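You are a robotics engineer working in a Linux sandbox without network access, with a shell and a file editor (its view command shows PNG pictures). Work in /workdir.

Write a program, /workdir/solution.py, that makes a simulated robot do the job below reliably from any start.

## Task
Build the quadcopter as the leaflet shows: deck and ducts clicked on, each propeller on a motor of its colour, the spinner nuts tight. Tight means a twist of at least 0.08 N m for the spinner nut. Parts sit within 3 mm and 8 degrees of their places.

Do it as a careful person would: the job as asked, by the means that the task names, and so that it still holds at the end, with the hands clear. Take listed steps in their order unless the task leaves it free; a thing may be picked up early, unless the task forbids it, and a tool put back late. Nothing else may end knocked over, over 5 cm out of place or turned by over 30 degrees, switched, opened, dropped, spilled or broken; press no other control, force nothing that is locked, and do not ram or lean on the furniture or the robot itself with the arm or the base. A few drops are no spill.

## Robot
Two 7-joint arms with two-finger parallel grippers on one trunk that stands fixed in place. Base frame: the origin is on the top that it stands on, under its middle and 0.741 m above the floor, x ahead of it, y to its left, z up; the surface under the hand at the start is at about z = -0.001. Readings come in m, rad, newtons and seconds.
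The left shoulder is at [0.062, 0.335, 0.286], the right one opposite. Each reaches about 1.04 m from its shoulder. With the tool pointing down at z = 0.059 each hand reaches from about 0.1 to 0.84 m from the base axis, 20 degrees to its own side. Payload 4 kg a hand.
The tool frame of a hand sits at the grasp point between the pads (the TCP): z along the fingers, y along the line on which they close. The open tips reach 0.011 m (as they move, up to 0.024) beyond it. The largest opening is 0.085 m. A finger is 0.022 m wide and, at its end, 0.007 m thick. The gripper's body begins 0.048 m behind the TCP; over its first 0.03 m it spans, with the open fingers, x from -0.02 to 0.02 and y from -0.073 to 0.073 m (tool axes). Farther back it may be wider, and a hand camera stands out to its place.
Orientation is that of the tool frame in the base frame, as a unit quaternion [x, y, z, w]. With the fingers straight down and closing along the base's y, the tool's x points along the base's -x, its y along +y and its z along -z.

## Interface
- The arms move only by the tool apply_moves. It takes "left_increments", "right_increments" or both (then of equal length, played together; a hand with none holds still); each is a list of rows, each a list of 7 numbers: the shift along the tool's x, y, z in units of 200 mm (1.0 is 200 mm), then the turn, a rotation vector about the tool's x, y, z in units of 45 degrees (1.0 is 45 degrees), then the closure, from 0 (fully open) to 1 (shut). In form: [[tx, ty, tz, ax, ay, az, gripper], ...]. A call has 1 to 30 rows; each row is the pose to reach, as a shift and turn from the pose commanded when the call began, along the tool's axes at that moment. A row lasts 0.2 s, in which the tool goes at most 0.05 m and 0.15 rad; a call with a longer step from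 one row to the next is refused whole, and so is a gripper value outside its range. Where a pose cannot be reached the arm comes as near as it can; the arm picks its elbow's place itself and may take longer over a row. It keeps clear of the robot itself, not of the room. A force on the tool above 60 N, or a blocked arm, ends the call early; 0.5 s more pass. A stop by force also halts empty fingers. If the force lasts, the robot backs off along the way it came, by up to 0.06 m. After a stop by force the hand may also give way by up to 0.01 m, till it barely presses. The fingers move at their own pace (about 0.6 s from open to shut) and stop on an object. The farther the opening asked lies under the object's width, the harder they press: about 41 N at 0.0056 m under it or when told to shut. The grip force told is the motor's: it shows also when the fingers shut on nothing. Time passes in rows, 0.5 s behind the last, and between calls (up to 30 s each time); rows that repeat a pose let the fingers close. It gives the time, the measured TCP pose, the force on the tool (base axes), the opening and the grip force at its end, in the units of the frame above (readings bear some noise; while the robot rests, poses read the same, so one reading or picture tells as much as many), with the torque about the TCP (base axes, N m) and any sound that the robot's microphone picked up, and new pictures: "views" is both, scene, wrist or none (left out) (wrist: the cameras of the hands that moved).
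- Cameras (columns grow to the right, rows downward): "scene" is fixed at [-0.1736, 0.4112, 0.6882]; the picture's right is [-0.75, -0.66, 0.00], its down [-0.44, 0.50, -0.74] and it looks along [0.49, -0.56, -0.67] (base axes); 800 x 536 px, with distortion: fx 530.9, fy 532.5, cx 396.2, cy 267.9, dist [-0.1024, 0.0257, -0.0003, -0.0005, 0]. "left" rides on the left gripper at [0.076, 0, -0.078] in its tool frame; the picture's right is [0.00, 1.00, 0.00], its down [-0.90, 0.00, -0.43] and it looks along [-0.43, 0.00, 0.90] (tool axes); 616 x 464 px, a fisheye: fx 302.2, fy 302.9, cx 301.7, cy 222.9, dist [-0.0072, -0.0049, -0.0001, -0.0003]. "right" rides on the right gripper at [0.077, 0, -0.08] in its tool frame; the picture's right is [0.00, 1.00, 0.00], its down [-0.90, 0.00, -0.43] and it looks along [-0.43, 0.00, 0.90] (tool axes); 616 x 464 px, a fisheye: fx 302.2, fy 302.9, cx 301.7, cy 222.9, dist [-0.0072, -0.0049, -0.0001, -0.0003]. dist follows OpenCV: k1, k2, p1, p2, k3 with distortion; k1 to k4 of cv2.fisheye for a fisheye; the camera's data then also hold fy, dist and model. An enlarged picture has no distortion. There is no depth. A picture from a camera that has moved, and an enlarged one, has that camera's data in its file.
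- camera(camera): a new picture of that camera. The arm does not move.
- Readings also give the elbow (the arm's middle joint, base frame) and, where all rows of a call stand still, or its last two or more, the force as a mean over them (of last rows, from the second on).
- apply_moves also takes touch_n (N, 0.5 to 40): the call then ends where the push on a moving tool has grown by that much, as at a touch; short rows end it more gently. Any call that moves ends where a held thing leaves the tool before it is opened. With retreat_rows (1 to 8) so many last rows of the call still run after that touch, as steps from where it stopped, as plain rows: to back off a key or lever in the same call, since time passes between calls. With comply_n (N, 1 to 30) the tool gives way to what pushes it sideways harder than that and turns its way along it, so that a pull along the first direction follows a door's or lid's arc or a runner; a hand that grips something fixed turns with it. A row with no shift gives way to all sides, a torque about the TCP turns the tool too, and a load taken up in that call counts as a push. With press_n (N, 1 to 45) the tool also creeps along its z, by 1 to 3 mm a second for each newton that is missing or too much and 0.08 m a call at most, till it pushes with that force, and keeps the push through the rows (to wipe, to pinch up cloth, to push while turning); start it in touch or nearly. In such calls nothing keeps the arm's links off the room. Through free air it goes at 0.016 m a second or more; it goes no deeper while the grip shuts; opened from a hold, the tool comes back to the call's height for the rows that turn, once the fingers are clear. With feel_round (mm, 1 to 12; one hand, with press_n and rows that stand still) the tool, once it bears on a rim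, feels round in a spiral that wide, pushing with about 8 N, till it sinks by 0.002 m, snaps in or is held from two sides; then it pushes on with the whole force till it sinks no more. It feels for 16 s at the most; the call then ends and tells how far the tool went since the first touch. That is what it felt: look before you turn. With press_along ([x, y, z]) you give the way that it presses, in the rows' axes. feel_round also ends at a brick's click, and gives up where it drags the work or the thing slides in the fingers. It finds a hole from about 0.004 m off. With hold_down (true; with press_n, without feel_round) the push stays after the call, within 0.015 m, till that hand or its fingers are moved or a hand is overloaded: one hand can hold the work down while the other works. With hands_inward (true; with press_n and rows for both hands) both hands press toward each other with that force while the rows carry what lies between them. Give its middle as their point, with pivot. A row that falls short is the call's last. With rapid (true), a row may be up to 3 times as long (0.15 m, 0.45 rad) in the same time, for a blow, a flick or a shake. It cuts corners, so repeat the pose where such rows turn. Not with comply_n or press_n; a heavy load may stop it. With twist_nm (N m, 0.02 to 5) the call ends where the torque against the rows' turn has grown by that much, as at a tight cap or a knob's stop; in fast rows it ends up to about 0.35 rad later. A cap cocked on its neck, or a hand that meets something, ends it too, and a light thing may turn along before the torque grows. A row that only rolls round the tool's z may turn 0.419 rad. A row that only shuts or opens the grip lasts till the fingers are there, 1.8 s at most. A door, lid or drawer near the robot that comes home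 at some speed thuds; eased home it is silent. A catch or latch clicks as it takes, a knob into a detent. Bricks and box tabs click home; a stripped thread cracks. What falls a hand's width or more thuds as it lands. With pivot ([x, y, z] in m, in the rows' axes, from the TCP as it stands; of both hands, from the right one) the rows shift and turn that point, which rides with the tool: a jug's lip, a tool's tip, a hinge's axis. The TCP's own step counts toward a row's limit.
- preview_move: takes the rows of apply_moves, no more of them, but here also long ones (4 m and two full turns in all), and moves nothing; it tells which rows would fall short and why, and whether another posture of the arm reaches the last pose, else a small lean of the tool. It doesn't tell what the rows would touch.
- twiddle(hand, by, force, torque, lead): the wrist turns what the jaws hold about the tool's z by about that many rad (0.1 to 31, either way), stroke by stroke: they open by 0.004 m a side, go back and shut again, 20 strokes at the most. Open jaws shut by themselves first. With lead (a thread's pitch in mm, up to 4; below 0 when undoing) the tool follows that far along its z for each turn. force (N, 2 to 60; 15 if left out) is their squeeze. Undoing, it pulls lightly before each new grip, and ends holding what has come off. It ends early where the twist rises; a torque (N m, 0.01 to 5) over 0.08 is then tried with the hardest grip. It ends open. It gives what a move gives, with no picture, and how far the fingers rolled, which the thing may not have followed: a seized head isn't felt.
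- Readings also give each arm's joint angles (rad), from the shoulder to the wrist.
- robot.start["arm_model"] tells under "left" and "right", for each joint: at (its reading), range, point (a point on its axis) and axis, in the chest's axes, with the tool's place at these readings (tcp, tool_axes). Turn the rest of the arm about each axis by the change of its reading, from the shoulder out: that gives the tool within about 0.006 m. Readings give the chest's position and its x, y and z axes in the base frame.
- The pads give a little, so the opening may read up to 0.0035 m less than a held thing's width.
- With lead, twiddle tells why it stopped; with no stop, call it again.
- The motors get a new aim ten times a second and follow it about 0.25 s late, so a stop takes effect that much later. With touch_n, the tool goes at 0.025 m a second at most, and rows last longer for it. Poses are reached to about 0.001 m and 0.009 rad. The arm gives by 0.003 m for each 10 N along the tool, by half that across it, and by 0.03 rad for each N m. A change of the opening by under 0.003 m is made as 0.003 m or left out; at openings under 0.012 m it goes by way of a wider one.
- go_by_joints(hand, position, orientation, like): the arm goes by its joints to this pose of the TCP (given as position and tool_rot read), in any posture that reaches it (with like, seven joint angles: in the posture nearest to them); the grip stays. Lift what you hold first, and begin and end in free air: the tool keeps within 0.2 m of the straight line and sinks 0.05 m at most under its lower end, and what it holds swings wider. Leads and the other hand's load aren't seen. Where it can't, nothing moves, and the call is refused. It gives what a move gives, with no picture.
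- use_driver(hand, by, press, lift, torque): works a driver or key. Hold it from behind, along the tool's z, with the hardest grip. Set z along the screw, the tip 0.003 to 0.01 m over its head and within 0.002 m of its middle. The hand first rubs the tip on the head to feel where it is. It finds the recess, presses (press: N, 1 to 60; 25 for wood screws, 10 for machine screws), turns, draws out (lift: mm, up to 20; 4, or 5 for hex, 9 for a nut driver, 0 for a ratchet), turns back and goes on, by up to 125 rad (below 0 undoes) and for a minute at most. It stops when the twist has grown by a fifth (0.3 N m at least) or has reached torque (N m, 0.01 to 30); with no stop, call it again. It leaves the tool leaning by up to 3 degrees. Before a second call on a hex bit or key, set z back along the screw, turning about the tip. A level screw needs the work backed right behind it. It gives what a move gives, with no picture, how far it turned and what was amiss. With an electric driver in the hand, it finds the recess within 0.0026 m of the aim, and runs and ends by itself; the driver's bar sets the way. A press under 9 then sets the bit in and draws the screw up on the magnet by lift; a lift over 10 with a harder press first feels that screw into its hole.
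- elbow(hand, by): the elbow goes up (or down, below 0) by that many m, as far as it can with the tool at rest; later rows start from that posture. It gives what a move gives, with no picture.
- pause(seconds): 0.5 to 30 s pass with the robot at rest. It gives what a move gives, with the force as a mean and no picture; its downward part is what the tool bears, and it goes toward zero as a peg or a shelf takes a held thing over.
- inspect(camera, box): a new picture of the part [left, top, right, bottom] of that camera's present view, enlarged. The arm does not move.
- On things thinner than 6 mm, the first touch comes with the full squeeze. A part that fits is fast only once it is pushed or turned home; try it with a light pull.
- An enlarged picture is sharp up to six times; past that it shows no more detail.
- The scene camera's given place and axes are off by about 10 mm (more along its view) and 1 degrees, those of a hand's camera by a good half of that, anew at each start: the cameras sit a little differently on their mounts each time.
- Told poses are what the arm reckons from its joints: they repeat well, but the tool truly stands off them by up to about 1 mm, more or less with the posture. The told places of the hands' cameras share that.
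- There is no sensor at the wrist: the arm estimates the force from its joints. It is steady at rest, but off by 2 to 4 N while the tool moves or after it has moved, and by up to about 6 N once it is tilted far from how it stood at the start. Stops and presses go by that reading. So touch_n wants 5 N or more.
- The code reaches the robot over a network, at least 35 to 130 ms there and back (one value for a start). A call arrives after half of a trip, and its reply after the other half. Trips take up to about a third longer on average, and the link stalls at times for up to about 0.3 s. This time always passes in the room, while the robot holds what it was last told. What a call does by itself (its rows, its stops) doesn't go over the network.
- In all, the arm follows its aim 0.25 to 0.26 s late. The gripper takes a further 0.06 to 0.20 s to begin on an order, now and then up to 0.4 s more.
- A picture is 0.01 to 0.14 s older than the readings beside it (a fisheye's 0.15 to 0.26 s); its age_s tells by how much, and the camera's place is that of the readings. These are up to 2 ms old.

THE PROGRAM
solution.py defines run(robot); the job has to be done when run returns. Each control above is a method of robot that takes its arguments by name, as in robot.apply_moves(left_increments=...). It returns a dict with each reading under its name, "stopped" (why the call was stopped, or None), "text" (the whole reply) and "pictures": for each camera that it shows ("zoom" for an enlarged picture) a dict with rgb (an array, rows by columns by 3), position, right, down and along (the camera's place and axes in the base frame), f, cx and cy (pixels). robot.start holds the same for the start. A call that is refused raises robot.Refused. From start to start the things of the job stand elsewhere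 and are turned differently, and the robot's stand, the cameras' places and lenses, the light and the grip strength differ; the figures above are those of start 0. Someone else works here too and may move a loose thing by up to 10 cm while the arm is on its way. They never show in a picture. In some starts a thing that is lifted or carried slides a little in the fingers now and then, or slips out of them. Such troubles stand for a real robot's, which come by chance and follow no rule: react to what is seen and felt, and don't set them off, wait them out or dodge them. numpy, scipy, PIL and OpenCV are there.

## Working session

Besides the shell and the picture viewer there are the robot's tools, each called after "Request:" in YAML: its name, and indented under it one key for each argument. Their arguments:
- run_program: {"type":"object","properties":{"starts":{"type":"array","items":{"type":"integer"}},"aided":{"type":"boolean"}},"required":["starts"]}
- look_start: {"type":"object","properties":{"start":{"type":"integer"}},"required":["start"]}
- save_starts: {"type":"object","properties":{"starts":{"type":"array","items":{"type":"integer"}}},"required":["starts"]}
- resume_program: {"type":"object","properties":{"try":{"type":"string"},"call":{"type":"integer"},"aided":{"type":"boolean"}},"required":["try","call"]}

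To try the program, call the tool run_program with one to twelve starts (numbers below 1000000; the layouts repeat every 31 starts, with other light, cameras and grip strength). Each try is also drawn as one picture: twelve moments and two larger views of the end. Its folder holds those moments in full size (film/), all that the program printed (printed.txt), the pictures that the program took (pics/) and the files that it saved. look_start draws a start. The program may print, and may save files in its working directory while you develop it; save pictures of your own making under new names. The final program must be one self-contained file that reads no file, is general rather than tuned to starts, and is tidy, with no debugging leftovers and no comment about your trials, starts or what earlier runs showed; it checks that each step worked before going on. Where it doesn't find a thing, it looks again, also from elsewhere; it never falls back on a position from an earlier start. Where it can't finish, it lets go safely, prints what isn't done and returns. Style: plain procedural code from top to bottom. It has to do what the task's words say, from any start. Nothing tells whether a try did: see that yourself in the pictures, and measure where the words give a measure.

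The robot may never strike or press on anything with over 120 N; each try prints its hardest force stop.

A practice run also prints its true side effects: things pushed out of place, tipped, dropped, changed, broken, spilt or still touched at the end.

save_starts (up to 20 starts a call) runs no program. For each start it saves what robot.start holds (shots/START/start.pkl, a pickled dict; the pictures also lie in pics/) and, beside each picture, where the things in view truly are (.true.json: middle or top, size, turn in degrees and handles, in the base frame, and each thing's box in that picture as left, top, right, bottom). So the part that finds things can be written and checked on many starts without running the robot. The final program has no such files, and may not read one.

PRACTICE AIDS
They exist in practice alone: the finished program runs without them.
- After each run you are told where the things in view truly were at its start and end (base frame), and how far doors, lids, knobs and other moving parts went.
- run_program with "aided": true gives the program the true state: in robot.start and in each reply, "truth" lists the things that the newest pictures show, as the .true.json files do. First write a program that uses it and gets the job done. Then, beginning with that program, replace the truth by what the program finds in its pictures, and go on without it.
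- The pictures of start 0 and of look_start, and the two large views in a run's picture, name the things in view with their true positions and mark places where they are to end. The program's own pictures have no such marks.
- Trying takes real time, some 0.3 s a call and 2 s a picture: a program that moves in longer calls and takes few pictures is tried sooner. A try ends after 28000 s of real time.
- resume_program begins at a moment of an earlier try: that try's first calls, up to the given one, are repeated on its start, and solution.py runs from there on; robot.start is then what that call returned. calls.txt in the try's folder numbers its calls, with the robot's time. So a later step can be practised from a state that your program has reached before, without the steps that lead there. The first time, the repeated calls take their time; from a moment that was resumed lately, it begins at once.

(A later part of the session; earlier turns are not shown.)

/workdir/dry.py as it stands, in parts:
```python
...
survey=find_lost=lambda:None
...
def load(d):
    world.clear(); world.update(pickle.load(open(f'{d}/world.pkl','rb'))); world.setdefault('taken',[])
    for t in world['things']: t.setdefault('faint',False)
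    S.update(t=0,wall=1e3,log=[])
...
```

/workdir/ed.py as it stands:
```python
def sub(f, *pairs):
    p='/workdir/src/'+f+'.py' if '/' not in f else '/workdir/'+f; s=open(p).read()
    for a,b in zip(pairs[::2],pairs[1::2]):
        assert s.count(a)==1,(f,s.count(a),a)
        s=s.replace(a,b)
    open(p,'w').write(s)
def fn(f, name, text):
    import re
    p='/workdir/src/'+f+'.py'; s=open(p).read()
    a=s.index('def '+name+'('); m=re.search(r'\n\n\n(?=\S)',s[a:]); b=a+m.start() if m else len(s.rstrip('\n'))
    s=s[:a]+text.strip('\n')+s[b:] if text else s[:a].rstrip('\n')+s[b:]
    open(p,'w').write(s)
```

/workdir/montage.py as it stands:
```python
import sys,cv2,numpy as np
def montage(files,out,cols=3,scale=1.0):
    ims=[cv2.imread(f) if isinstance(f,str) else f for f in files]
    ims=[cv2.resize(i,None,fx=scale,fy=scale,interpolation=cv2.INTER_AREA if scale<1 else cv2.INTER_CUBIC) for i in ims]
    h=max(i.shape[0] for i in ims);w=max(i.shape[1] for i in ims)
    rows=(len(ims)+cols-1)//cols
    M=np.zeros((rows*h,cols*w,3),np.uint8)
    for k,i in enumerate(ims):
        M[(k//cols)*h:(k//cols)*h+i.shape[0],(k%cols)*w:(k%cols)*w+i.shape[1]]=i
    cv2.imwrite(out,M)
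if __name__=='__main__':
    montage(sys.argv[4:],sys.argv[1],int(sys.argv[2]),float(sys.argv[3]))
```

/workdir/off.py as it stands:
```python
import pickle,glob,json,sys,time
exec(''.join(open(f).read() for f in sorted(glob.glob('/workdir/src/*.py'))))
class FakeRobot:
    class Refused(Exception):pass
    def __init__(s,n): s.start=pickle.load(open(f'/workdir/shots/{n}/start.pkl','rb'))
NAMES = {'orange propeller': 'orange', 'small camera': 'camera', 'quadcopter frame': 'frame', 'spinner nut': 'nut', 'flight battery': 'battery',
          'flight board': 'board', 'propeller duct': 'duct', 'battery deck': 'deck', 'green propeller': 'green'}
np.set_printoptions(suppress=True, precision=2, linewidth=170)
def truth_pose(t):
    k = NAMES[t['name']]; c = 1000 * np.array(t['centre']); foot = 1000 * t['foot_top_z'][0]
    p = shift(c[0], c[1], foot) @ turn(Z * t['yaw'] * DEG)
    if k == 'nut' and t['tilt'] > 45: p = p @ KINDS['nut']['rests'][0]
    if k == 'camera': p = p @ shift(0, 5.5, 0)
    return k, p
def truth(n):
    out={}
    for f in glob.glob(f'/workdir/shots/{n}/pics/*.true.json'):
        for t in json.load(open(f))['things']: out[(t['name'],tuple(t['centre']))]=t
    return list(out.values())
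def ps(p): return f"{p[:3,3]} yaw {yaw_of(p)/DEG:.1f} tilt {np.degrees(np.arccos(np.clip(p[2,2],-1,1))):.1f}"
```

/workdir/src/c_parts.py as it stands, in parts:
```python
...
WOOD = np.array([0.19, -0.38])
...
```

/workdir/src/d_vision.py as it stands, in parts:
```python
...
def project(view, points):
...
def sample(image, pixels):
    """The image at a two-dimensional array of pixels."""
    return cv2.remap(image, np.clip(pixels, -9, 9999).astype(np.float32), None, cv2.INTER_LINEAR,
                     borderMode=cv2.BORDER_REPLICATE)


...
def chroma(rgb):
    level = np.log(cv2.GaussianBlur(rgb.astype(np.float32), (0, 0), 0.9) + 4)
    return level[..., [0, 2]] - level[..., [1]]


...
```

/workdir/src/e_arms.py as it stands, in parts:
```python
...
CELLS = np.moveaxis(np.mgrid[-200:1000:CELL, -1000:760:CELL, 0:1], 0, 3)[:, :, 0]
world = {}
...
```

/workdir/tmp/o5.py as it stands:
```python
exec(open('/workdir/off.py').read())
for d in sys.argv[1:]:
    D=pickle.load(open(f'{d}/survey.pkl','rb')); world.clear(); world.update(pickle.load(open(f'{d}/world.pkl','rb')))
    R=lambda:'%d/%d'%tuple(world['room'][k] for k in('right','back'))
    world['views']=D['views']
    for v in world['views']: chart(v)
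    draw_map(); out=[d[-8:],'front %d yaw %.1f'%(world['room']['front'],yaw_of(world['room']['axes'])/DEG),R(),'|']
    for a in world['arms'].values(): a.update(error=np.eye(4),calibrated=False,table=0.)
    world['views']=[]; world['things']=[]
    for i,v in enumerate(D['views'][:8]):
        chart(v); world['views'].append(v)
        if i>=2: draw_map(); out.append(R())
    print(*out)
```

Request:
run_program:
  starts: [4,6,8,9,10,11,12,13,15,16,17,18]

```text
start 4: the program ran to its end; ended at 179 s after 87 calls; force stops 0; side effects: none; picture: runs/020_start4/film.png
truly, at the start (base frame, m): quadcopter frame middle [0.424, -0.365, 0.017], turned -86.0 degrees; flight board middle [0.475, -0.692, 0.002], turned -126.0 degrees; small camera middle [0.131, -0.477, 0.009], turned 94.0 degrees; flight battery middle [0.135, -0.648, 0.009], turned 125.0 degrees; orange propeller middle [0.357, -0.591, 0.016], turned -83.0 degrees; green propeller middle [0.399, -0.586, 0.016], turned -83.0 degrees; green propeller middle [0.441, -0.581, 0.016], turned -83.0 degrees; orange propeller middle [0.482, -0.575, 0.016], turned -83.0 degrees; battery deck middle [0.303, -0.487, 0.002], turned 102.0 degrees; propeller duct middle [0.24, -0.116, 0.009], turned -67.0 degrees; propeller duct middle [0.182, -0.308, 0.009], turned 12.0 degrees; propeller duct middle [0.508, -0.037, 0.009], turned -102.0 degrees; propeller duct middle [0.374, -0.198, 0.009], turned -167.0 degrees; spinner nut middle [0.31, -0.698, 0.004], turned -69.0 degrees; spinner nut middle [0.466, -0.483, 0.004], turned 178.0 degrees; spinner nut middle [0.286, -0.375, 0.004], turned 130.0 degrees
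truly, at the end (base frame, m): quadcopter frame middle [0.424, -0.365, 0.017], turned -86.0 degrees; flight board middle [0.475, -0.692, 0.002], turned -126.0 degrees; small camera middle [0.131, -0.477, 0.009], turned 94.0 degrees; orange propeller middle [0.357, -0.591, 0.016], turned -83.0 degrees; green propeller middle [0.399, -0.586, 0.016], turned -83.0 degrees; green propeller middle [0.441, -0.581, 0.016], turned -83.0 degrees; orange propeller middle [0.482, -0.575, 0.016], turned -83.0 degrees; battery deck middle [0.303, -0.487, 0.002], turned 102.0 degrees; propeller duct middle [0.24, -0.116, 0.009], turned -67.0 degrees; propeller duct middle [0.182, -0.308, 0.009], turned 12.0 degrees; propeller duct middle [0.508, -0.037, 0.009], turned -102.0 degrees; propeller duct middle [0.374, -0.198, 0.009], turned -167.0 degrees; spinner nut middle [0.31, -0.698, 0.004], turned -69.0 degrees; spinner nut middle [0.466, -0.483, 0.004], turned 178.0 degrees; spinner nut middle [0.286, -0.375, 0.004], turned 130.0 degrees; spinner nut middle [0.578, -0.705, 0.004], turned 25.0 degrees
Not fitted: all.

start 6: the program ran to its end; ended at 187 s after 100 calls; force stops 0; side effects: none; picture: runs/020_start6/film.png
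truly, at the start (base frame, m): quadcopter frame middle [0.229, -0.189, 0.015], turned 40.0 degrees; flight board middle [0.318, -0.564, 0.0], turned -177.0 degrees; small camera middle [0.339, -0.339, 0.007], turned -160.0 degrees; flight battery middle [0.178, -0.479, 0.007], turned 42.0 degrees; orange propeller middle [0.35, -0.451, 0.014], turned -83.0 degrees; green propeller middle [0.392, -0.445, 0.014], turned -83.0 degrees; green propeller middle [0.434, -0.44, 0.014], turned -83.0 degrees; orange propeller middle [0.475, -0.435, 0.014], turned -83.0 degrees; battery deck middle [0.669, -0.448, 0.0], turned -111.0 degrees; propeller duct middle [0.252, 0.048, 0.007], turned 106.0 degrees; propeller duct middle [0.478, -0.296, 0.007], turned -71.0 degrees; propeller duct middle [0.449, 0.112, 0.007], turned 88.0 degrees; propeller duct middle [0.44, -0.029, 0.007], turned 26.0 degrees; spinner nut middle [0.436, -0.214, 0.002], turned 77.0 degrees; spinner nut middle [0.54, -0.438, 0.002], turned 106.0 degrees; spinner nut middle [0.246, -0.32, 0.002], turned 59.0 degrees
truly, at the end (base frame, m): quadcopter frame middle [0.229, -0.189, 0.015], turned 40.0 degrees; flight board middle [0.318, -0.564, 0.0], turned -177.0 degrees; small camera middle [0.339, -0.339, 0.007], turned -160.0 degrees; flight battery middle [0.178, -0.479, 0.007], turned 42.0 degrees; orange propeller middle [0.35, -0.451, 0.014], turned -83.0 degrees; green propeller middle [0.392, -0.445, 0.014], turned -83.0 degrees; green propeller middle [0.434, -0.44, 0.014], turned -83.0 degrees; orange propeller middle [0.475, -0.435, 0.014], turned -83.0 degrees; battery deck middle [0.669, -0.448, 0.0], turned -111.0 degrees; propeller duct middle [0.252, 0.048, 0.007], turned 106.0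 degrees; propeller duct middle [0.478, -0.296, 0.007], turned -71.0 degrees; propeller duct middle [0.449, 0.112, 0.007], turned 88.0 degrees; propeller duct middle [0.44, -0.029, 0.007], turned 26.0 degrees; spinner nut middle [0.436, -0.214, 0.002], turned 77.0 degrees; spinner nut middle [0.54, -0.438, 0.002], turned 106.0 degrees; spinner nut middle [0.246, -0.32, 0.002], turned 59.0 degrees
Not fitted: all.

start 8: the program ran to its end; ended at 200 s after 102 calls; force stops 0; side effects: none; picture: runs/020_start8/film.png
truly, at the start (base frame, m): quadcopter frame middle [0.388, 0.01, 0.019], turned -75.0 degrees; flight board middle [0.544, -0.273, 0.004], turned -19.0 degrees; small camera middle [0.183, -0.093, 0.011], turned -52.0 degrees; flight battery middle [0.126, -0.174, 0.011], turned -49.0 degrees; orange propeller middle [0.312, -0.221, 0.017], turned -78.0 degrees; green propeller middle [0.353, -0.212, 0.017], turned -78.0 degrees; green propeller middle [0.394, -0.203, 0.017], turned -78.0 degrees; orange propeller middle [0.435, -0.194, 0.017], turned -78.0 degrees; battery deck middle [0.168, -0.012, 0.004], turned -102.0 degrees; propeller duct middle [0.205, 0.253, 0.01], turned -102.0 degrees; propeller duct middle [0.152, 0.099, 0.01], turned -23.0 degrees; propeller duct middle [0.444, 0.299, 0.01], turned 18.0 degrees; propeller duct middle [0.364, 0.168, 0.01], turned -77.0 degrees; spinner nut middle [0.384, -0.122, 0.005], turned -1.0 degrees; spinner nut middle [0.267, -0.046, 0.005], turned 150.0 degrees; spinner nut middle [0.252, -0.113, 0.005], turned 77.0 degrees
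truly, at the end (base frame, m): quadcopter frame middle [0.388, 0.01, 0.019], turned -75.0 degrees; flight board middle [0.544, -0.273, 0.004], turned -19.0 degrees; small camera middle [0.183, -0.093, 0.011], turned -52.0 degrees; flight battery middle [0.126, -0.174, 0.011], turned -49.0 degrees; orange propeller middle [0.312, -0.221, 0.017], turned -78.0 degrees; green propeller middle [0.353, -0.212, 0.017], turned -78.0 degrees; green propeller middle [0.394, -0.203, 0.017], turned -78.0 degrees; orange propeller middle [0.435, -0.194, 0.017], turned -78.0 degrees; battery deck middle [0.168, -0.012, 0.004], turned -102.0 degrees; propeller duct middle [0.205, 0.253, 0.01], turned -102.0 degrees; propeller duct middle [0.152, 0.099, 0.01], turned -23.0 degrees; propeller duct middle [0.444, 0.299, 0.01], turned 18.0 degrees; propeller duct middle [0.364, 0.168, 0.01], turned -77.0 degrees; spinner nut middle [0.384, -0.122, 0.005], turned -1.0 degrees; spinner nut middle [0.267, -0.046, 0.005], turned 150.0 degrees; spinner nut middle [0.252, -0.113, 0.005], turned 77.0 degrees
Not fitted: all.

start 9: the program ran to its end; ended at 190 s after 103 calls; force stops 0; side effects: none; picture: runs/020_start9/film.png
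truly, at the start (base frame, m): quadcopter frame middle [0.36, -0.213, 0.014], turned 8.0 degrees; flight board middle [0.176, -0.202, -0.001], turned 91.0 degrees; small camera middle [0.347, -0.464, 0.006], turned 137.0 degrees; flight battery middle [0.582, -0.517, 0.006], turned -91.0 degrees; orange propeller middle [0.404, -0.384, 0.013], turned -94.0 degrees; green propeller middle [0.445, -0.387, 0.013], turned -94.0 degrees; green propeller middle [0.487, -0.39, 0.013], turned -94.0 degrees; orange propeller middle [0.529, -0.392, 0.013], turned -94.0 degrees; battery deck middle [0.125, -0.462, -0.001], turned 44.0 degrees; propeller duct middle [0.214, -0.084, 0.006], turned 147.0 degrees; propeller duct middle [0.204, -0.342, 0.006], turned -84.0 degrees; propeller duct middle [0.41, 0.068, 0.006], turned -71.0 degrees; propeller duct middle [0.423, -0.048, 0.006], turned 0.0 degrees; spinner nut middle [0.493, -0.236, 0.0], turned 85.0 degrees; spinner nut middle [0.284, -0.374, 0.0], turned -140.0 degrees; spinner nut middle [0.293, -0.451, 0.0], turned 76.0 degrees
truly, at the end (base frame, m): quadcopter frame middle [0.36, -0.213, 0.014], turned 8.0 degrees; flight board middle [0.176, -0.202, -0.001], turned 91.0 degrees; small camera middle [0.347, -0.464, 0.006], turned 137.0 degrees; flight battery middle [0.582, -0.517, 0.006], turned -91.0 degrees; orange propeller middle [0.404, -0.384, 0.013], turned -94.0 degrees; green propeller middle [0.445, -0.387, 0.013], turned -94.0 degrees; green propeller middle [0.487, -0.39, 0.013], turned -94.0 degrees; orange propeller middle [0.529, -0.392, 0.013], turned -94.0 degrees; battery deck middle [0.125, -0.462, -0.001], turned 44.0 degrees; propeller duct middle [0.214, -0.084, 0.006], turned 147.0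 degrees; propeller duct middle [0.204, -0.342, 0.006], turned -84.0 degrees; propeller duct middle [0.41, 0.068, 0.006], turned -71.0 degrees; propeller duct middle [0.423, -0.048, 0.006], turned 0.0 degrees; spinner nut middle [0.493, -0.236, 0.0], turned 85.0 degrees; spinner nut middle [0.284, -0.374, 0.0], turned -140.0 degrees; spinner nut middle [0.293, -0.451, 0.0], turned 76.0 degrees
Not fitted: all.

start 10: the program ran to its end; ended at 198 s after 103 calls; force stops 0; side effects: none; picture: runs/020_start10/film.png
truly, at the start (base frame, m): quadcopter frame middle [0.36, -0.112, 0.013], turned -78.0 degrees; flight board middle [0.142, -0.251, -0.002], turned 75.0 degrees; small camera middle [0.322, -0.438, 0.005], turned 31.0 degrees; flight battery middle [0.432, 0.037, 0.005], turned -152.0 degrees; orange propeller middle [0.398, -0.275, 0.012], turned -94.0 degrees; green propeller middle [0.44, -0.279, 0.012], turned -94.0 degrees; green propeller middle [0.482, -0.282, 0.012], turned -94.0 degrees; orange propeller middle [0.524, -0.285, 0.012], turned -94.0 degrees; battery deck middle [0.192, -0.395, -0.002], turned -78.0 degrees; propeller duct middle [0.254, 0.189, 0.005], turned 19.0 degrees; propeller duct middle [0.295, 0.065, 0.005], turned 21.0 degrees; propeller duct middle [0.138, -0.006, 0.005], turned 73.0 degrees; propeller duct middle [0.165, -0.142, 0.005], turned 44.0 degrees; spinner nut middle [0.406, 0.112, 0.0], turned -142.0 degrees; spinner nut middle [0.338, -0.341, 0.0], turned -172.0 degrees; spinner nut middle [0.494, -0.053, 0.0], turned 15.0 degrees
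truly, at the end (base frame, m): quadcopter frame middle [0.36, -0.112, 0.013], turned -78.0 degrees; flight board middle [0.142, -0.251, -0.002], turned 75.0 degrees; small camera middle [0.322, -0.438, 0.005], turned 31.0 degrees; flight battery middle [0.432, 0.037, 0.005], turned -152.0 degrees; orange propeller middle [0.398, -0.275, 0.012], turned -94.0 degrees; green propeller middle [0.44, -0.279, 0.012], turned -94.0 degrees; green propeller middle [0.482, -0.282, 0.012], turned -94.0 degrees; orange propeller middle [0.524, -0.285, 0.012], turned -94.0 degrees; battery deck middle [0.192, -0.395, -0.002], turned -78.0 degrees; propeller duct middle [0.254, 0.189, 0.005], turned 19.0 degrees; propeller duct middle [0.295, 0.065, 0.005], turned 21.0 degrees; propeller duct middle [0.138, -0.006, 0.005], turned 73.0 degrees; propeller duct middle [0.165, -0.142, 0.005], turned 44.0 degrees; spinner nut middle [0.406, 0.112, 0.0], turned -142.0 degrees; spinner nut middle [0.338, -0.341, 0.0], turned -172.0 degrees; spinner nut middle [0.494, -0.053, 0.0], turned 15.0 degrees
Not fitted: all.

start 11: the program ran to its end; ended at 199 s after 98 calls; force stops 0; side effects: none; picture: runs/020_start11/film.png
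truly, at the start (base frame, m): quadcopter frame middle [0.369, -0.318, 0.018], turned -133.0 degrees; flight board middle [0.145, -0.402, 0.003], turned -14.0 degrees; small camera middle [0.225, -0.569, 0.01], turned 166.0 degrees; flight battery middle [0.194, -0.332, 0.01], turned 176.0 degrees; orange propeller middle [0.295, -0.482, 0.017], turned -96.0 degrees; green propeller middle [0.336, -0.486, 0.017], turned -96.0 degrees; green propeller middle [0.378, -0.49, 0.017], turned -96.0 degrees; orange propeller middle [0.42, -0.494, 0.017], turned -96.0 degrees; battery deck middle [0.127, -0.489, 0.003], turned 115.0 degrees; propeller duct middle [0.263, 0.004, 0.01], turned -63.0 degrees; propeller duct middle [0.326, -0.139, 0.01], turned -89.0 degrees; propeller duct middle [0.498, -0.046, 0.01], turned -77.0 degrees; propeller duct middle [0.173, -0.222, 0.01], turned -47.0 degrees; spinner nut middle [0.215, -0.406, 0.004], turned -160.0 degrees; spinner nut middle [0.535, -0.68, 0.004], turned -1.0 degrees; spinner nut middle [0.409, -0.619, 0.004], turned -103.0 degrees
truly, at the end (base frame, m): quadcopter frame middle [0.369, -0.318, 0.018], turned -133.0 degrees; flight board middle [0.145, -0.402, 0.003], turned -14.0 degrees; small camera middle [0.225, -0.569, 0.01], turned 166.0 degrees; flight battery middle [0.194, -0.332, 0.01], turned 176.0 degrees; orange propeller middle [0.295, -0.482, 0.017], turned -96.0 degrees; green propeller middle [0.336, -0.486, 0.017], turned -96.0 degrees; green propeller middle [0.378, -0.49, 0.017], turned -96.0 degrees; orange propeller middle [0.42, -0.494, 0.017], turned -96.0 degrees; battery deck middle [0.127, -0.489, 0.003], turned 115.0 degrees; propeller duct middle [0.263, 0.004, 0.01], turned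 -63.0 degrees; propeller duct middle [0.326, -0.139, 0.01], turned -89.0 degrees; propeller duct middle [0.498, -0.046, 0.01], turned -77.0 degrees; propeller duct middle [0.173, -0.222, 0.01], turned -47.0 degrees; spinner nut middle [0.215, -0.406, 0.004], turned -160.0 degrees; spinner nut middle [0.535, -0.68, 0.004], turned -1.0 degrees; spinner nut middle [0.409, -0.619, 0.004], turned -103.0 degrees
Not fitted: all.

start 12: the program ran to its end; ended at 200 s after 101 calls; force stops 0; side effects: none; picture: runs/020_start12/film.png
truly, at the start (base frame, m): quadcopter frame middle [0.397, -0.224, 0.013], turned -98.0 degrees; flight board middle [0.16, -0.135, -0.002], turned -86.0 degrees; small camera middle [0.156, -0.263, 0.005], turned 65.0 degrees; flight battery middle [0.256, -0.238, 0.005], turned 10.0 degrees; orange propeller middle [0.181, -0.403, 0.011], turned -101.0 degrees; green propeller middle [0.222, -0.411, 0.011], turned -101.0 degrees; green propeller middle [0.263, -0.42, 0.011], turned -101.0 degrees; orange propeller middle [0.305, -0.428, 0.011], turned -101.0 degrees; battery deck middle [0.312, -0.538, -0.002], turned 131.0 degrees; propeller duct middle [0.18, 0.099, 0.004], turned 138.0 degrees; propeller duct middle [0.288, -0.064, 0.004], turned -98.0 degrees; propeller duct middle [0.402, -0.062, 0.004], turned 164.0 degrees; propeller duct middle [0.056, -0.182, 0.004], turned -15.0 degrees; spinner nut middle [0.236, -0.301, -0.001], turned -84.0 degrees; spinner nut middle [0.401, -0.607, -0.002], turned 81.0 degrees; spinner nut middle [0.286, -0.336, -0.001], turned 176.0 degrees
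truly, at the end (base frame, m): quadcopter frame middle [0.397, -0.224, 0.013], turned -98.0 degrees; flight board middle [0.16, -0.135, -0.002], turned -86.0 degrees; small camera middle [0.156, -0.263, 0.005], turned 65.0 degrees; flight battery middle [0.256, -0.238, 0.005], turned 10.0 degrees; orange propeller middle [0.181, -0.403, 0.011], turned -101.0 degrees; green propeller middle [0.222, -0.411, 0.011], turned -101.0 degrees; green propeller middle [0.263, -0.42, 0.011], turned -101.0 degrees; orange propeller middle [0.305, -0.428, 0.011], turned -101.0 degrees; battery deck middle [0.312, -0.538, -0.002], turned 131.0 degrees; propeller duct middle [0.18, 0.099, 0.004], turned 138.0 degrees; propeller duct middle [0.278, 0.031, 0.004], turned -98.0 degrees; propeller duct middle [0.402, -0.062, 0.004], turned 164.0 degrees; propeller duct middle [0.056, -0.182, 0.004], turned -15.0 degrees; spinner nut middle [0.236, -0.301, -0.001], turned -84.0 degrees; spinner nut middle [0.401, -0.607, -0.002], turned 81.0 degrees; spinner nut middle [0.286, -0.336, -0.001], turned 176.0 degrees
Not fitted: all.

start 13: the program ran to its end; ended at 452 s after 219 calls; force stops 23, the hardest at 78 N; side effects: pressed on wallx- with the arm or base; picture: runs/020_start13/film.png
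truly, at the start (base frame, m): quadcopter frame middle [0.411, -0.056, 0.015], turned -81.0 degrees; flight board middle [0.257, -0.157, 0.0], turned 149.0 degrees; small camera middle [0.377, 0.065, 0.007], turned -36.0 degrees; flight battery middle [0.116, -0.183, 0.007], turned 49.0 degrees; orange propeller middle [0.377, -0.321, 0.014], turned -65.0 degrees; green propeller middle [0.416, -0.303, 0.014], turned -65.0 degrees; green propeller middle [0.454, -0.286, 0.014], turned -65.0 degrees; orange propeller middle [0.492, -0.268, 0.014], turned -65.0 degrees; battery deck middle [0.216, -0.314, 0.0], turned -145.0 degrees; propeller duct middle [0.124, 0.207, 0.007], turned -53.0 degrees; propeller duct middle [0.128, -0.002, 0.007], turned 93.0 degrees; propeller duct middle [0.406, 0.244, 0.007], turned -96.0 degrees; propeller duct middle [0.468, 0.132, 0.007], turned -167.0 degrees; spinner nut middle [0.538, -0.161, 0.001], turned 84.0 degrees; spinner nut middle [0.322, -0.203, 0.001], turned -87.0 degrees; spinner nut middle [0.252, -0.053, 0.001], turned -8.0 degrees
truly, at the end (base frame, m): quadcopter frame middle [0.411, -0.056, 0.015], turned -81.0 degrees; flight board middle [0.257, -0.157, 0.0], turned 149.0 degrees; small camera middle [0.377, 0.065, 0.007], turned -36.0 degrees; flight battery middle [0.116, -0.183, 0.007], turned 49.0 degrees; orange propeller middle [0.377, -0.321, 0.014], turned -65.0 degrees; green propeller middle [0.416, -0.303, 0.014], turned -65.0 degrees; green propeller middle [0.454, -0.286, 0.014], turned -65.0 degrees; orange propeller middle [0.492, -0.268, 0.014], turned -65.0 degrees; battery deck middle [0.216, -0.314, 0.0], turned -145.0 degrees; propeller duct middle [0.124, 0.207, 0.007], turned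 -53.0 degrees; propeller duct middle [0.128, -0.002, 0.007], turned 93.0 degrees; propeller duct middle [0.406, 0.244, 0.007], turned -96.0 degrees; propeller duct middle [0.468, 0.132, 0.007], turned -167.0 degrees; spinner nut middle [0.538, -0.161, 0.001], turned 84.0 degrees; spinner nut middle [0.322, -0.203, 0.001], turned -87.0 degrees; spinner nut middle [0.252, -0.053, 0.001], turned -8.0 degrees
Not fitted: all.

start 15: the program ran to its end; ended at 201 s after 95 calls; force stops 0; side effects: none; picture: runs/020_start15/film.png
truly, at the start (base frame, m): quadcopter frame middle [0.376, 0.016, 0.019], turned -92.0 degrees; flight board middle [0.191, -0.286, 0.004], turned -5.0 degrees; small camera middle [0.501, -0.081, 0.011], turned -88.0 degrees; flight battery middle [0.486, -0.306, 0.011], turned 118.0 degrees; orange propeller middle [0.329, -0.224, 0.017], turned -82.0 degrees; green propeller middle [0.371, -0.218, 0.017], turned -82.0 degrees; green propeller middle [0.412, -0.212, 0.017], turned -82.0 degrees; orange propeller middle [0.454, -0.206, 0.017], turned -82.0 degrees; battery deck middle [0.349, -0.323, 0.004], turned -86.0 degrees; propeller duct middle [0.054, 0.183, 0.01], turned -60.0 degrees; propeller duct middle [0.155, -0.047, 0.01], turned -167.0 degrees; propeller duct middle [0.301, 0.23, 0.01], turned -86.0 degrees; propeller duct middle [0.198, 0.12, 0.01], turned 22.0 degrees; spinner nut middle [0.526, -0.167, 0.005], turned -11.0 degrees; spinner nut middle [0.223, -0.123, 0.005], turned 21.0 degrees; spinner nut middle [0.626, -0.271, 0.005], turned 48.0 degrees
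truly, at the end (base frame, m): quadcopter frame middle [0.376, 0.016, 0.019], turned -92.0 degrees; flight board middle [0.191, -0.286, 0.004], turned -5.0 degrees; small camera middle [0.501, -0.081, 0.011], turned -88.0 degrees; flight battery middle [0.486, -0.306, 0.011], turned 118.0 degrees; orange propeller middle [0.329, -0.224, 0.017], turned -82.0 degrees; green propeller middle [0.371, -0.218, 0.017], turned -82.0 degrees; green propeller middle [0.412, -0.212, 0.017], turned -82.0 degrees; orange propeller middle [0.454, -0.206, 0.017], turned -82.0 degrees; battery deck middle [0.349, -0.323, 0.004], turned -86.0 degrees; propeller duct middle [0.054, 0.183, 0.01], turned -60.0 degrees; propeller duct middle [0.155, -0.047, 0.01], turned -167.0 degrees; propeller duct middle [0.301, 0.23, 0.01], turned -86.0 degrees; propeller duct middle [0.198, 0.12, 0.01], turned 22.0 degrees; spinner nut middle [0.526, -0.167, 0.005], turned -11.0 degrees; spinner nut middle [0.223, -0.123, 0.005], turned 21.0 degrees; spinner nut middle [0.626, -0.271, 0.005], turned 48.0 degrees
Not fitted: all.

start 16: the program ran to its end; ended at 190 s after 102 calls; force stops 0; side effects: none; picture: runs/020_start16/film.png
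truly, at the start (base frame, m): quadcopter frame middle [0.238, -0.206, 0.017], turned 166.0 degrees; flight board middle [0.304, -0.006, 0.002], turned -138.0 degrees; small camera middle [0.115, -0.494, 0.009], turned 87.0 degrees; flight battery middle [0.484, -0.461, 0.009], turned 118.0 degrees; orange propeller middle [0.369, -0.392, 0.015], turned -76.0 degrees; green propeller middle [0.41, -0.382, 0.015], turned -76.0 degrees; green propeller middle [0.451, -0.372, 0.015], turned -76.0 degrees; orange propeller middle [0.492, -0.362, 0.015], turned -76.0 degrees; battery deck middle [0.343, -0.509, 0.002], turned -56.0 degrees; propeller duct middle [0.236, 0.098, 0.008], turned 39.0 degrees; propeller duct middle [0.466, -0.162, 0.008], turned 159.0 degrees; propeller duct middle [0.365, 0.112, 0.008], turned -156.0 degrees; propeller duct middle [0.402, -0.009, 0.008], turned -173.0 degrees; spinner nut middle [0.364, -0.12, 0.003], turned 133.0 degrees; spinner nut middle [0.658, -0.474, 0.003], turned -34.0 degrees; spinner nut middle [0.208, -0.413, 0.003], turned 50.0 degrees
truly, at the end (base frame, m): quadcopter frame middle [0.238, -0.206, 0.017], turned 166.0 degrees; flight board middle [0.304, -0.006, 0.002], turned -138.0 degrees; small camera middle [0.115, -0.494, 0.009], turned 87.0 degrees; flight battery middle [0.484, -0.461, 0.009], turned 118.0 degrees; orange propeller middle [0.369, -0.392, 0.015], turned -76.0 degrees; green propeller middle [0.41, -0.382, 0.015], turned -76.0 degrees; green propeller middle [0.451, -0.372, 0.015], turned -76.0 degrees; orange propeller middle [0.492, -0.362, 0.015], turned -76.0 degrees; battery deck middle [0.343, -0.509, 0.002], turned -56.0 degrees; propeller duct middle [0.236, 0.098, 0.008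], turned 39.0 degrees; propeller duct middle [0.466, -0.162, 0.008], turned 159.0 degrees; propeller duct middle [0.365, 0.112, 0.008], turned -156.0 degrees; propeller duct middle [0.402, -0.009, 0.008], turned -173.0 degrees; spinner nut middle [0.364, -0.12, 0.003], turned 133.0 degrees; spinner nut middle [0.658, -0.474, 0.003], turned -34.0 degrees; spinner nut middle [0.208, -0.413, 0.003], turned 50.0 degrees
Not fitted: all.

start 17: the program ran to its end; ended at 190 s after 95 calls; force stops 0; side effects: none; picture: runs/020_start17/film.png
truly, at the start (base frame, m): quadcopter frame middle [0.338, -0.394, 0.013], turned -104.0 degrees; flight board middle [0.227, -0.535, -0.002], turned -104.0 degrees; small camera middle [0.194, -0.451, 0.005], turned 96.0 degrees; flight battery middle [0.152, -0.581, 0.005], turned -90.0 degrees; orange propeller middle [0.362, -0.569, 0.012], turned -92.0 degrees; green propeller middle [0.404, -0.57, 0.012], turned -92.0 degrees; green propeller middle [0.446, -0.572, 0.012], turned -92.0 degrees; orange propeller middle [0.488, -0.573, 0.012], turned -92.0 degrees; battery deck middle [0.203, -0.673, -0.002], turned 115.0 degrees; propeller duct middle [0.159, -0.06, 0.005], turned -99.0 degrees; propeller duct middle [0.273, -0.189, 0.005], turned -176.0 degrees; propeller duct middle [0.293, -0.067, 0.005], turned -88.0 degrees; propeller duct middle [0.454, -0.22, 0.005], turned 51.0 degrees; spinner nut middle [0.192, -0.358, -0.001], turned -65.0 degrees; spinner nut middle [0.445, -0.648, -0.001], turned 156.0 degrees; spinner nut middle [0.476, -0.704, -0.001], turned -171.0 degrees
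truly, at the end (base frame, m): quadcopter frame middle [0.338, -0.394, 0.013], turned -104.0 degrees; flight board middle [0.227, -0.535, -0.002], turned -104.0 degrees; small camera middle [0.194, -0.451, 0.005], turned 96.0 degrees; flight battery middle [0.152, -0.581, 0.005], turned -90.0 degrees; orange propeller middle [0.362, -0.569, 0.012], turned -92.0 degrees; green propeller middle [0.404, -0.57, 0.012], turned -92.0 degrees; green propeller middle [0.446, -0.572, 0.012], turned -92.0 degrees; orange propeller middle [0.488, -0.573, 0.012], turned -92.0 degrees; battery deck middle [0.203, -0.673, -0.002], turned 115.0 degrees; propeller duct middle [0.159, -0.06, 0.005], turned -99.0 degrees; propeller duct middle [0.273, -0.189, 0.005], turned -176.0 degrees; propeller duct middle [0.293, -0.067, 0.005], turned -88.0 degrees; propeller duct middle [0.454, -0.22, 0.005], turned 51.0 degrees; spinner nut middle [0.192, -0.358, -0.001], turned -65.0 degrees; spinner nut middle [0.445, -0.648, -0.001], turned 156.0 degrees; spinner nut middle [0.476, -0.704, -0.001], turned -171.0 degrees
Not fitted: all.

start 18: the program ran to its end; ended at 220 s after 107 calls; force stops 0; side effects: none; picture: runs/020_start18/film.png
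truly, at the start (base frame, m): quadcopter frame middle [0.41, -0.084, 0.014], turned 27.0 degrees; flight board middle [0.178, 0.007, -0.001], turned 2.0 degrees; small camera middle [0.583, -0.328, 0.006], turned -65.0 degrees; flight battery middle [0.378, -0.368, 0.006], turned 25.0 degrees; orange propeller middle [0.376, -0.253, 0.013], turned -88.0 degrees; green propeller middle [0.418, -0.252, 0.013], turned -88.0 degrees; green propeller middle [0.46, -0.25, 0.013], turned -88.0 degrees; orange propeller middle [0.502, -0.248, 0.013], turned -88.0 degrees; battery deck middle [0.17, -0.197, -0.001], turned 34.0 degrees; propeller duct middle [0.25, 0.215, 0.006], turned -178.0 degrees; propeller duct middle [0.27, 0.088, 0.006], turned -110.0 degrees; propeller duct middle [0.395, 0.236, 0.006], turned 26.0 degrees; propeller duct middle [0.432, 0.085, 0.006], turned -93.0 degrees; spinner nut middle [0.269, -0.147, 0.0], turned 114.0 degrees; spinner nut middle [0.688, -0.315, 0.0], turned 155.0 degrees; spinner nut middle [0.297, -0.323, 0.0], turned 53.0 degrees
truly, at the end (base frame, m): quadcopter frame middle [0.41, -0.084, 0.014], turned 27.0 degrees; flight board middle [0.178, 0.007, -0.001], turned 2.0 degrees; small camera middle [0.583, -0.328, 0.006], turned -65.0 degrees; flight battery middle [0.378, -0.368, 0.006], turned 25.0 degrees; orange propeller middle [0.376, -0.253, 0.013], turned -88.0 degrees; green propeller middle [0.418, -0.252, 0.013], turned -88.0 degrees; green propeller middle [0.46, -0.25, 0.013], turned -88.0 degrees; orange propeller middle [0.502, -0.248, 0.013], turned -88.0 degrees; battery deck middle [0.17, -0.197, -0.001], turned 34.0 degrees; propeller duct middle [0.25, 0.215, 0.006], turned -178.0 degrees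; propeller duct middle [0.27, 0.088, 0.006], turned -110.0 degrees; propeller duct middle [0.395, 0.236, 0.006], turned 26.0 degrees; propeller duct middle [0.432, 0.085, 0.006], turned -93.0 degrees; spinner nut middle [0.269, -0.147, 0.0], turned 114.0 degrees; spinner nut middle [0.688, -0.315, 0.0], turned 155.0 degrees; spinner nut middle [0.297, -0.323, 0.0], turned 53.0 degrees
Not fitted: all.
```

```bash
cd /workdir
python3 sv.py 020 2>&1 | cut -c1-200 | tail -30; python3 tmp/o5.py runs/020_start*; grep "STOP" runs/020_start13/log.txt | head -3 | cut -c1-300; python3 montage.py tmp/m.png 2 0.8 runs/020_start13/map.png runs/020_start13/film/01*.png
```

```text
4 TIME 172.2 calls 85 real 167 lost [] cal [(True, -4.2), (True, -4.9)] worst [(2.3, 'orange'), (2.7, 'nut')]
    weak ok ['42 nut 0.69 1.00', '2 duct 0.77 0.95'] 1 NO, best ['13 nut 0.27 1.00'] looks 0 0 travelF 0 calF 2 STOP 0 False
6 TIME 178.0 calls 99 real 204 lost [] cal [(True, -6.9), (True, -8.0)] worst [(2.2, 'board'), (2.5, 'orange')]
    weak ok ['29 duct 0.73 0.91', '45 nut 0.73 1.00'] 4 NO, best ['10 nut 0.53 1.00', '13 nut 0.56 1.00'] looks 0 0 travelF 0 calF 0 STOP 0 False
8 TIME 193.8 calls 101 real 208 lost [] cal [(True, -3.5), (True, -2.8)] worst [(2.6, 'duct'), (3.1, 'duct')]
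    weak ok ['13 nut 0.66 1.00', '6 nut 0.76 1.00'] 5 NO, best ['12 nut 0.46 1.00', '15 nut 0.46 1.00'] looks 0 0 travelF 0 calF 0 STOP 0 False
9 TIME 181.0 calls 102 real 205 lost [] cal [(True, -8.0), (True, -8.7)] worst [(3.0, 'green'), (4.7, 'battery')]
    weak ok ['46 nut 0.66 0.75', '9 nut 0.74 1.00'] 4 NO, best ['10 nut 0.59 1.00', '11 nut 0.63 1.00'] looks 0 0 travelF 0 calF 0 STOP 0 False
10 TIME 189.3 calls 102 real 212 lost [] cal [(True, -8.1), (True, -9.5)] worst [(1.7, 'nut'), (1.9, 'duct')]
    weak ok ['13 nut 0.71 1.00', '35 board 0.74 0.67'] 6 NO, best ['21 nut 0.40 1.00', '16 nut 0.58 0.80'] looks 0 0 travelF 0 calF 0 STOP 0 False
11 TIME 191.6 calls 96 real 180 lost [] cal [(True, -4.5), (True, -4.1)] worst [(3.0, 'duct'), (3.7, 'duct')]
    weak ok ['1 duct 0.73 0.88', '27 duct 0.73 0.89'] 3 NO, best ['9 orange 0.29 0.74', '12 nut 0.63 1.00'] looks 0 0 travelF 0 calF 0 STOP 0 False
12 TIME 190.8 calls 100 real 211 lost [] cal [(False, 0.0), (True, -9.3)] worst [(4.6, 'nut'), (95.7, 'duct')]
    weak ok ['5 battery 0.78 0.78', '12 nut 0.78 1.00'] 3 NO, best ['15 board 0.51 0.22', '13 nut 0.59 1.00'] looks 0 0 travelF 0 calF 10 STOP 0 False
13 TIME 446.7 calls 216 real 370 lost ['duct', 'duct', 'duct', 'duct', 'frame', 'board', 'deck', 'nut', 'nut', 'nut'] cal [(False, 0.0), (False, 0.0)] worst [(999.0, 'duct'), (999.0, 'frame')]
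    weak ok ['12 green 0.66 0.51', '20 nut 0.66 0.50'] 23 NO, best ['1 camera 0.64 0.24', '29 nut 0.64 0.44'] looks 0 0 travelF 123 calF 0 STOP 119 False
15 TIME 191.3 calls 94 real 212 lost [] cal [(True, -3.9), (True, -2.5)] worst [(2.1, 'duct'), (2.5, 'frame')]
    weak ok ['17 nut 0.73 1.00', '44 nut 0.74 1.00'] 4 NO, best ['14 nut 0.39 1.00', '2 deck 0.52 0.18'] looks 0 0 travelF 0 calF 0 STOP 0 False
16 TIME 180.7 calls 101 real 203 lost [] cal [(True, -5.4), (True, -5.7)] worst [(2.0, 'duct'), (2.0, 'nut')]
    weak ok ['43 nut 0.74 1.00', '30 duct 0.76 0.96'] 6 NO, best ['3 board 0.45 0.31', '16 board 0.61 0.12'] looks 0 0 travelF 0 calF 0 STOP 0 False
17 TIME 181.0 calls 94 real 193 lost [] cal [(True, -6.7), (True, -8.1)] worst [(3.4, 'duct'), (3.7, 'deck')]
    weak ok ['27 duct 0.73 0.96', '1 duct 0.74 0.94'] 3 NO, best ['14 nut 0.29 1.00', '3 duct 0.55 0.72'] looks 0 0 travelF 0 calF 0 STOP 0 False
18 TIME 209.8 calls 106 real 220 lost [] cal [(True, -8.2), (True, -8.5)] worst [(2.3, 'duct'), (5.0, 'nut')]
    weak ok ['11 nut 0.74 1.00', '6 frame 0.75 0.71'] 3 NO, best ['12 nut 0.43 1.00', '18 board 0.55 0.32'] looks 0 0 travelF 0 calF 0 STOP 0 False
_start10 front -81 yaw 9.5 -514/714 | -507/708 -509/708 -510/708 -510/708 -510/708 -510/708
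_start11 front -64 yaw -5.8 -643/732 | -518/741 -652/741 -651/741 -652/741 -651/741 -651/741
_start12 front -57 yaw -8.2 -557/742 | -500/726 -544/727 -544/728 -544/728 -546/727 -546/727
_start13 front -276 yaw 7.8 -812/1014 | -499/835 -743/837 -735/836 -751/880 -704/1012 -689/1085
_start15 front -70 yaw 8.2 -441/715 | -440/710 -440/710 -440/710 -440/710 -440/710 -440/710
_start16 front -81 yaw 8.8 -600/715 | -589/713 -595/713 -596/713 -596/713 -596/713 -598/713
_start17 front -64 yaw 0.0 -732/732 | -532/728 -720/728 -732/728 -732/728 -732/728 -734/727
_start18 front -58 yaw 5.2 -460/736 | -446/717 -455/720 -453/731 -453/731 -453/731 -453/731
0_start4 front -91 yaw 6.5 -793/705 | -584/715 -801/714 -801/714 -802/717 -802/717 -803/713
0_start6 front -77 yaw 14.0 -666/721 | -621/730 -663/730 -666/730 -666/730 -668/730 -668/730
0_start8 front -82 yaw 12.8 -453/711 | -456/685 -456/685 -456/721 -456/721 -457/720 -457/720
0_start9 front -71 yaw 8.2 -649/725 | -596/711 -642/710 -644/714 -645/713 -644/715 -645/713
        #18 go_by_joints  pos [ 178.2 -378.3  296.6] F [1.4, 3.6, 2.6] M [-0.31, -0.09, -0.02] open 0.0853 0.1 STOP ['stopped (right hand): the force on the tool passed its limit at 74 N (the readings are from after the stop); the commanded pose is now the measured one']
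        #19 go_by_joints  pos [ 208.2 -364.1  306.3] F [-1.6, 1.9, 1.0] M [-0.12, -0.3, 0.07] open 0.0819 0.1 STOP ['the right forearm leant on something, up to 22 N', 'stopped (right hand): the arm was blocked (hand on something outside); the commanded pose is now the measured one']
        #20 go_by_joints  pos [ 192.4 -375.5  299.5] F [-0.1, -0.4, 1.4] M [0.21, -0.11, -0.17] open 0.0819 0.1 STOP ['stopped (right hand): the force on the tool passed its limit at 71 N (the readings are from after the stop); the commanded pose is now the measured one']
```

View /workdir/tmp/m.png

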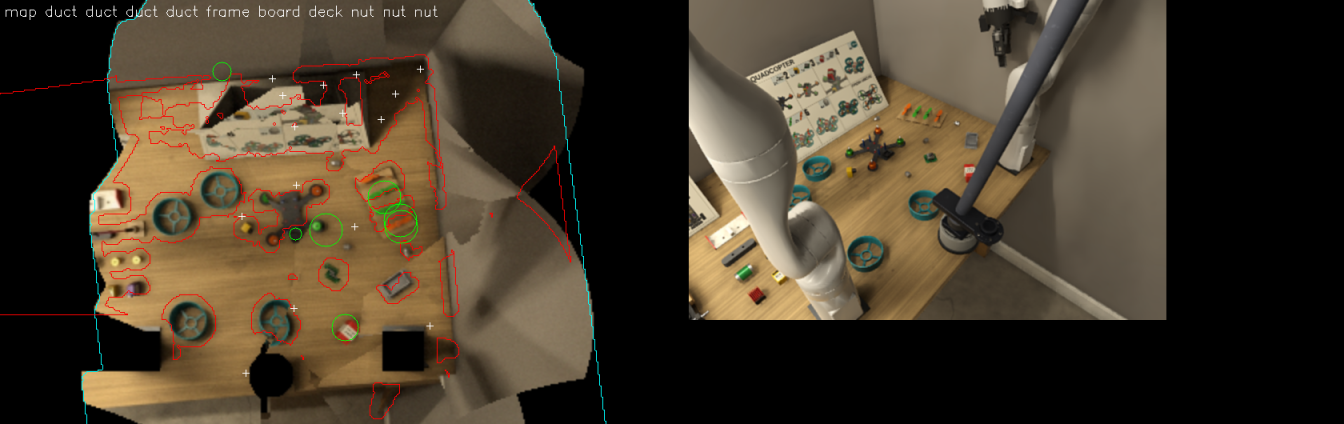

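```bash
cd /workdir && cat > tmp/a6.py <<'E'
exec(open('/workdir/off.py').read())
for d in sorted(glob.glob('runs/020*'))+sorted(glob.glob('runs/017*')):
    D=pickle.load(open(f'{d}/survey.pkl','rb')); W=pickle.load(open(f'{d}/world.pkl','rb')); out=[]
    for v in D['views'][:3]:
        m=v['seen']&(CELLS[...,0]>100)&(CELLS[...,0]<450)&(abs(CELLS[...,1])<260)
        c=sample(chroma(v['rgb']),project(v,CELLS[m])[None])[0]; out.append((m.sum(),np.median(c,0)-WOOD))
    # wall chroma
    v=D['views'][2]; R=W['room']; m=v['seen']&(CELLS@R['axes'][:,1]<(R['right'] if '13' not in d else -460)-40)
    w=np.median(sample(chroma(v['rgb']),project(v,CELLS[m])[None])[0],0)-out[0][1] if m.any() else None
    print(d[-7:],'cast',W['arms']['right']['cast'],W['arms']['left']['cast'],*[f'{n} {c}' for n,c in out],'wall',w)
E
python3 tmp/a6.py; grep -n "calibrate" -A3 runs/020_start12/log.txt | grep -v travel | cut -c1-150 | head -50
```

```text
start10 cast [ 0.08 -0.08] [ 0.06 -0.04] 10540 [ 0.07 -0.07] 9112 [ 0.07 -0.05] 8477 [ 0.06 -0.04] wall [ 0.08 -0.11]
start11 cast [0.02 0.01] [-0.02  0.03] 10558 [0.   0.01] 9207 [-0.    0.02] 8662 [-0.    0.03] wall None
start12 cast [-0.05  0.1 ] [-0.06  0.13] 8979 [-0.06  0.12] 6748 [-0.07  0.13] 6576 [-0.07  0.14] wall None
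start13 cast [-0.06  0.13] [ 0.03 -0.07] 9403 [ 0.06 -0.15] 7421 [ 0.06 -0.15] 7043 [ 0.06 -0.14] wall [ 0.09 -0.11]
start15 cast [ 0.05 -0.08] [ 0.02 -0.04] 10237 [ 0.05 -0.09] 8632 [ 0.05 -0.08] 8026 [ 0.05 -0.07] wall [ 0.08 -0.09]
start16 cast [ 0.02 -0.02] [ 0.01 -0.02] 9980 [ 0.01 -0.  ] 8271 [0. 0.] 7741 [0.   0.02] wall None
start17 cast [-0.01  0.09] [0.07 0.05] 10340 [-0.02  0.1 ] 8720 [-0.03  0.1 ] 8187 [-0.03  0.12] wall None
start18 cast [-0.05  0.06] [-0.03  0.07] 10166 [-0.06  0.06] 8409 [-0.06  0.06] 7876 [-0.06  0.08] wall [ 0.09 -0.13]
_start4 cast [-0.04  0.08] [-0.05  0.12] 10557 [-0.04  0.1 ] 9048 [-0.05  0.11] 8403 [-0.05  0.12] wall None
_start6 cast [ 0.   -0.03] [-0.04  0.05] 10427 [-0.01 -0.01] 8876 [-0.01 -0.  ] 8400 [-0.02  0.01] wall None
_start8 cast [-0.01  0.02] [-0.    0.04] 10415 [-0.01  0.03] 8841 [-0.01  0.03] 8220 [-0.02  0.05] wall [ 0.07 -0.1 ]
_start9 cast [0.01 0.01] [-0.02  0.06] 9538 [-0.01  0.03] 7620 [-0.01  0.04] 7111 [-0.02  0.05] wall None
_start0 cast [0. 0.] [-0.04  0.02] 10308 [-0.02  0.03] 8689 [-0.02  0.03] 7292 [-0.02  0.03] wall [ 0.09 -0.13]
_start1 cast [-0.03  0.07] [-0.04  0.1 ] 10220 [-0.04  0.09] 8535 [-0.04  0.1 ] 8020 [-0.05  0.1 ] wall None
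_start2 cast [-0.01  0.03] [-0.12  0.07] 8658 [-0.02  0.04] 7480 [-0.02  0.04] 1724 [-0.02  0.01] wall [ 0.09 -0.13]
_start3 cast [0.   0.04] [ 0.07 -0.  ] 10355 [-0.01  0.06] 8654 [-0.01  0.05] 7468 [-0.01  0.06] wall [ 0.08 -0.12]
_start5 cast [0.01 0.05] [-0.07  0.1 ] 9891 [-0.01  0.07] 7858 [-0.01  0.07] 5881 [-0.01  0.07] wall None
_start7 cast [-0.03  0.03] [ 0.01 -0.01] 10142 [-0.05  0.07] 8138 [-0.05  0.07] 5984 [-0.06  0.08] wall None
86:  > calibrate right <duct loose [281.04 -64.87 -11.27] yaw 82.0 tilt 0.8> [call 54 t 78.1]
89-    fit 21 duct e0.89 c1.00 ok [285.46 -68.21 -13.51] yaw 81.9 tilt 0.8 moved [0.41 0.66 6.77]
--
93:  < calibrate False  (8.9s)
94:  > calibrate right <duct loose [  53.21 -187.89  -12.16] yaw 74.9 tilt 0.7> [call 58 t 90.7]
95:  < calibrate False  (0.0s)
96:  > calibrate right <duct loose [395.97 -62.86 -12.58] yaw 73.9 tilt 0.8> [call 58 t 90.7]
99-    fit 23 duct e0.88 c1.00 ok [399.57 -65.89 -13.4 ] yaw 73.8 tilt 0.8 moved [-0.41 -1.04 -0.82]
--
115:  < calibrate True  (32.1s)
116-  > reconsider right [call 75 t 133.7]
117-    fit 29 duct e0.79 c0.94 ok [404.54 -60.17  -9.39] yaw 73.0 tilt 0.1 moved [-0.05  0.04 -0.04]
118-    recognise right duct [404.46 -59.99   3.77] True 1.2s
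--
183:  > calibrate left <duct loose [  54.39 -181.31   -9.46] yaw 74.0 tilt 0.0> [call 100 t 190.8]
184:  < calibrate False  (0.0s)
185:  > calibrate left <duct loose [180.48  97.75  -9.56] yaw 47.0 tilt 0.0> [call 100 t 190.8]
186:  < calibrate False  (0.0s)
187:  > calibrate left <duct loose [404.54 -60.17  -9.39] yaw 73.0 tilt 0.1> [call 100 t 190.8]
188:  < calibrate False  (0.0s)
189:  > calibrate left <duct loose [281.09  31.46  -9.36] yaw 80.5 tilt 0.0> [call 100 t 190.8]
190:  < calibrate False  (0.0s)
191-  > sweep 1.2 False [call 100 t 190.8]
192-  < sweep None  (0.0s)
193-  > sweep 1.2 False [call 100 t 190.8]
--
195:  > calibrate left <duct loose [  54.39 -181.31   -9.46] yaw 74.0 tilt 0.0> [call 100 t 190.8]
196:  < calibrate False  (0.0s)
197:  > calibrate left <duct loose [180.48  97.75  -9.56] yaw 47.0 tilt 0.0> [call 100 t 190.8]
198:  < calibrate False  (0.0s)
199:  > calibrate left <duct loose [404.54 -60.17  -9.39] yaw 73.0 tilt 0.1> [call 100 t 190.8]
200:  < calibrate False  (0.0s)
201:  > calibrate left <duct loose [281.09  31.46  -9.36] yaw 80.5 tilt 0.0> [call 100 t 190.8]
202:  < calibrate False  (0.0s)
203-  > sweep 1.2 False [call 100 t 190.8]
204-  < sweep None  (0.0s)
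205-< survey None  (210.3s)
```

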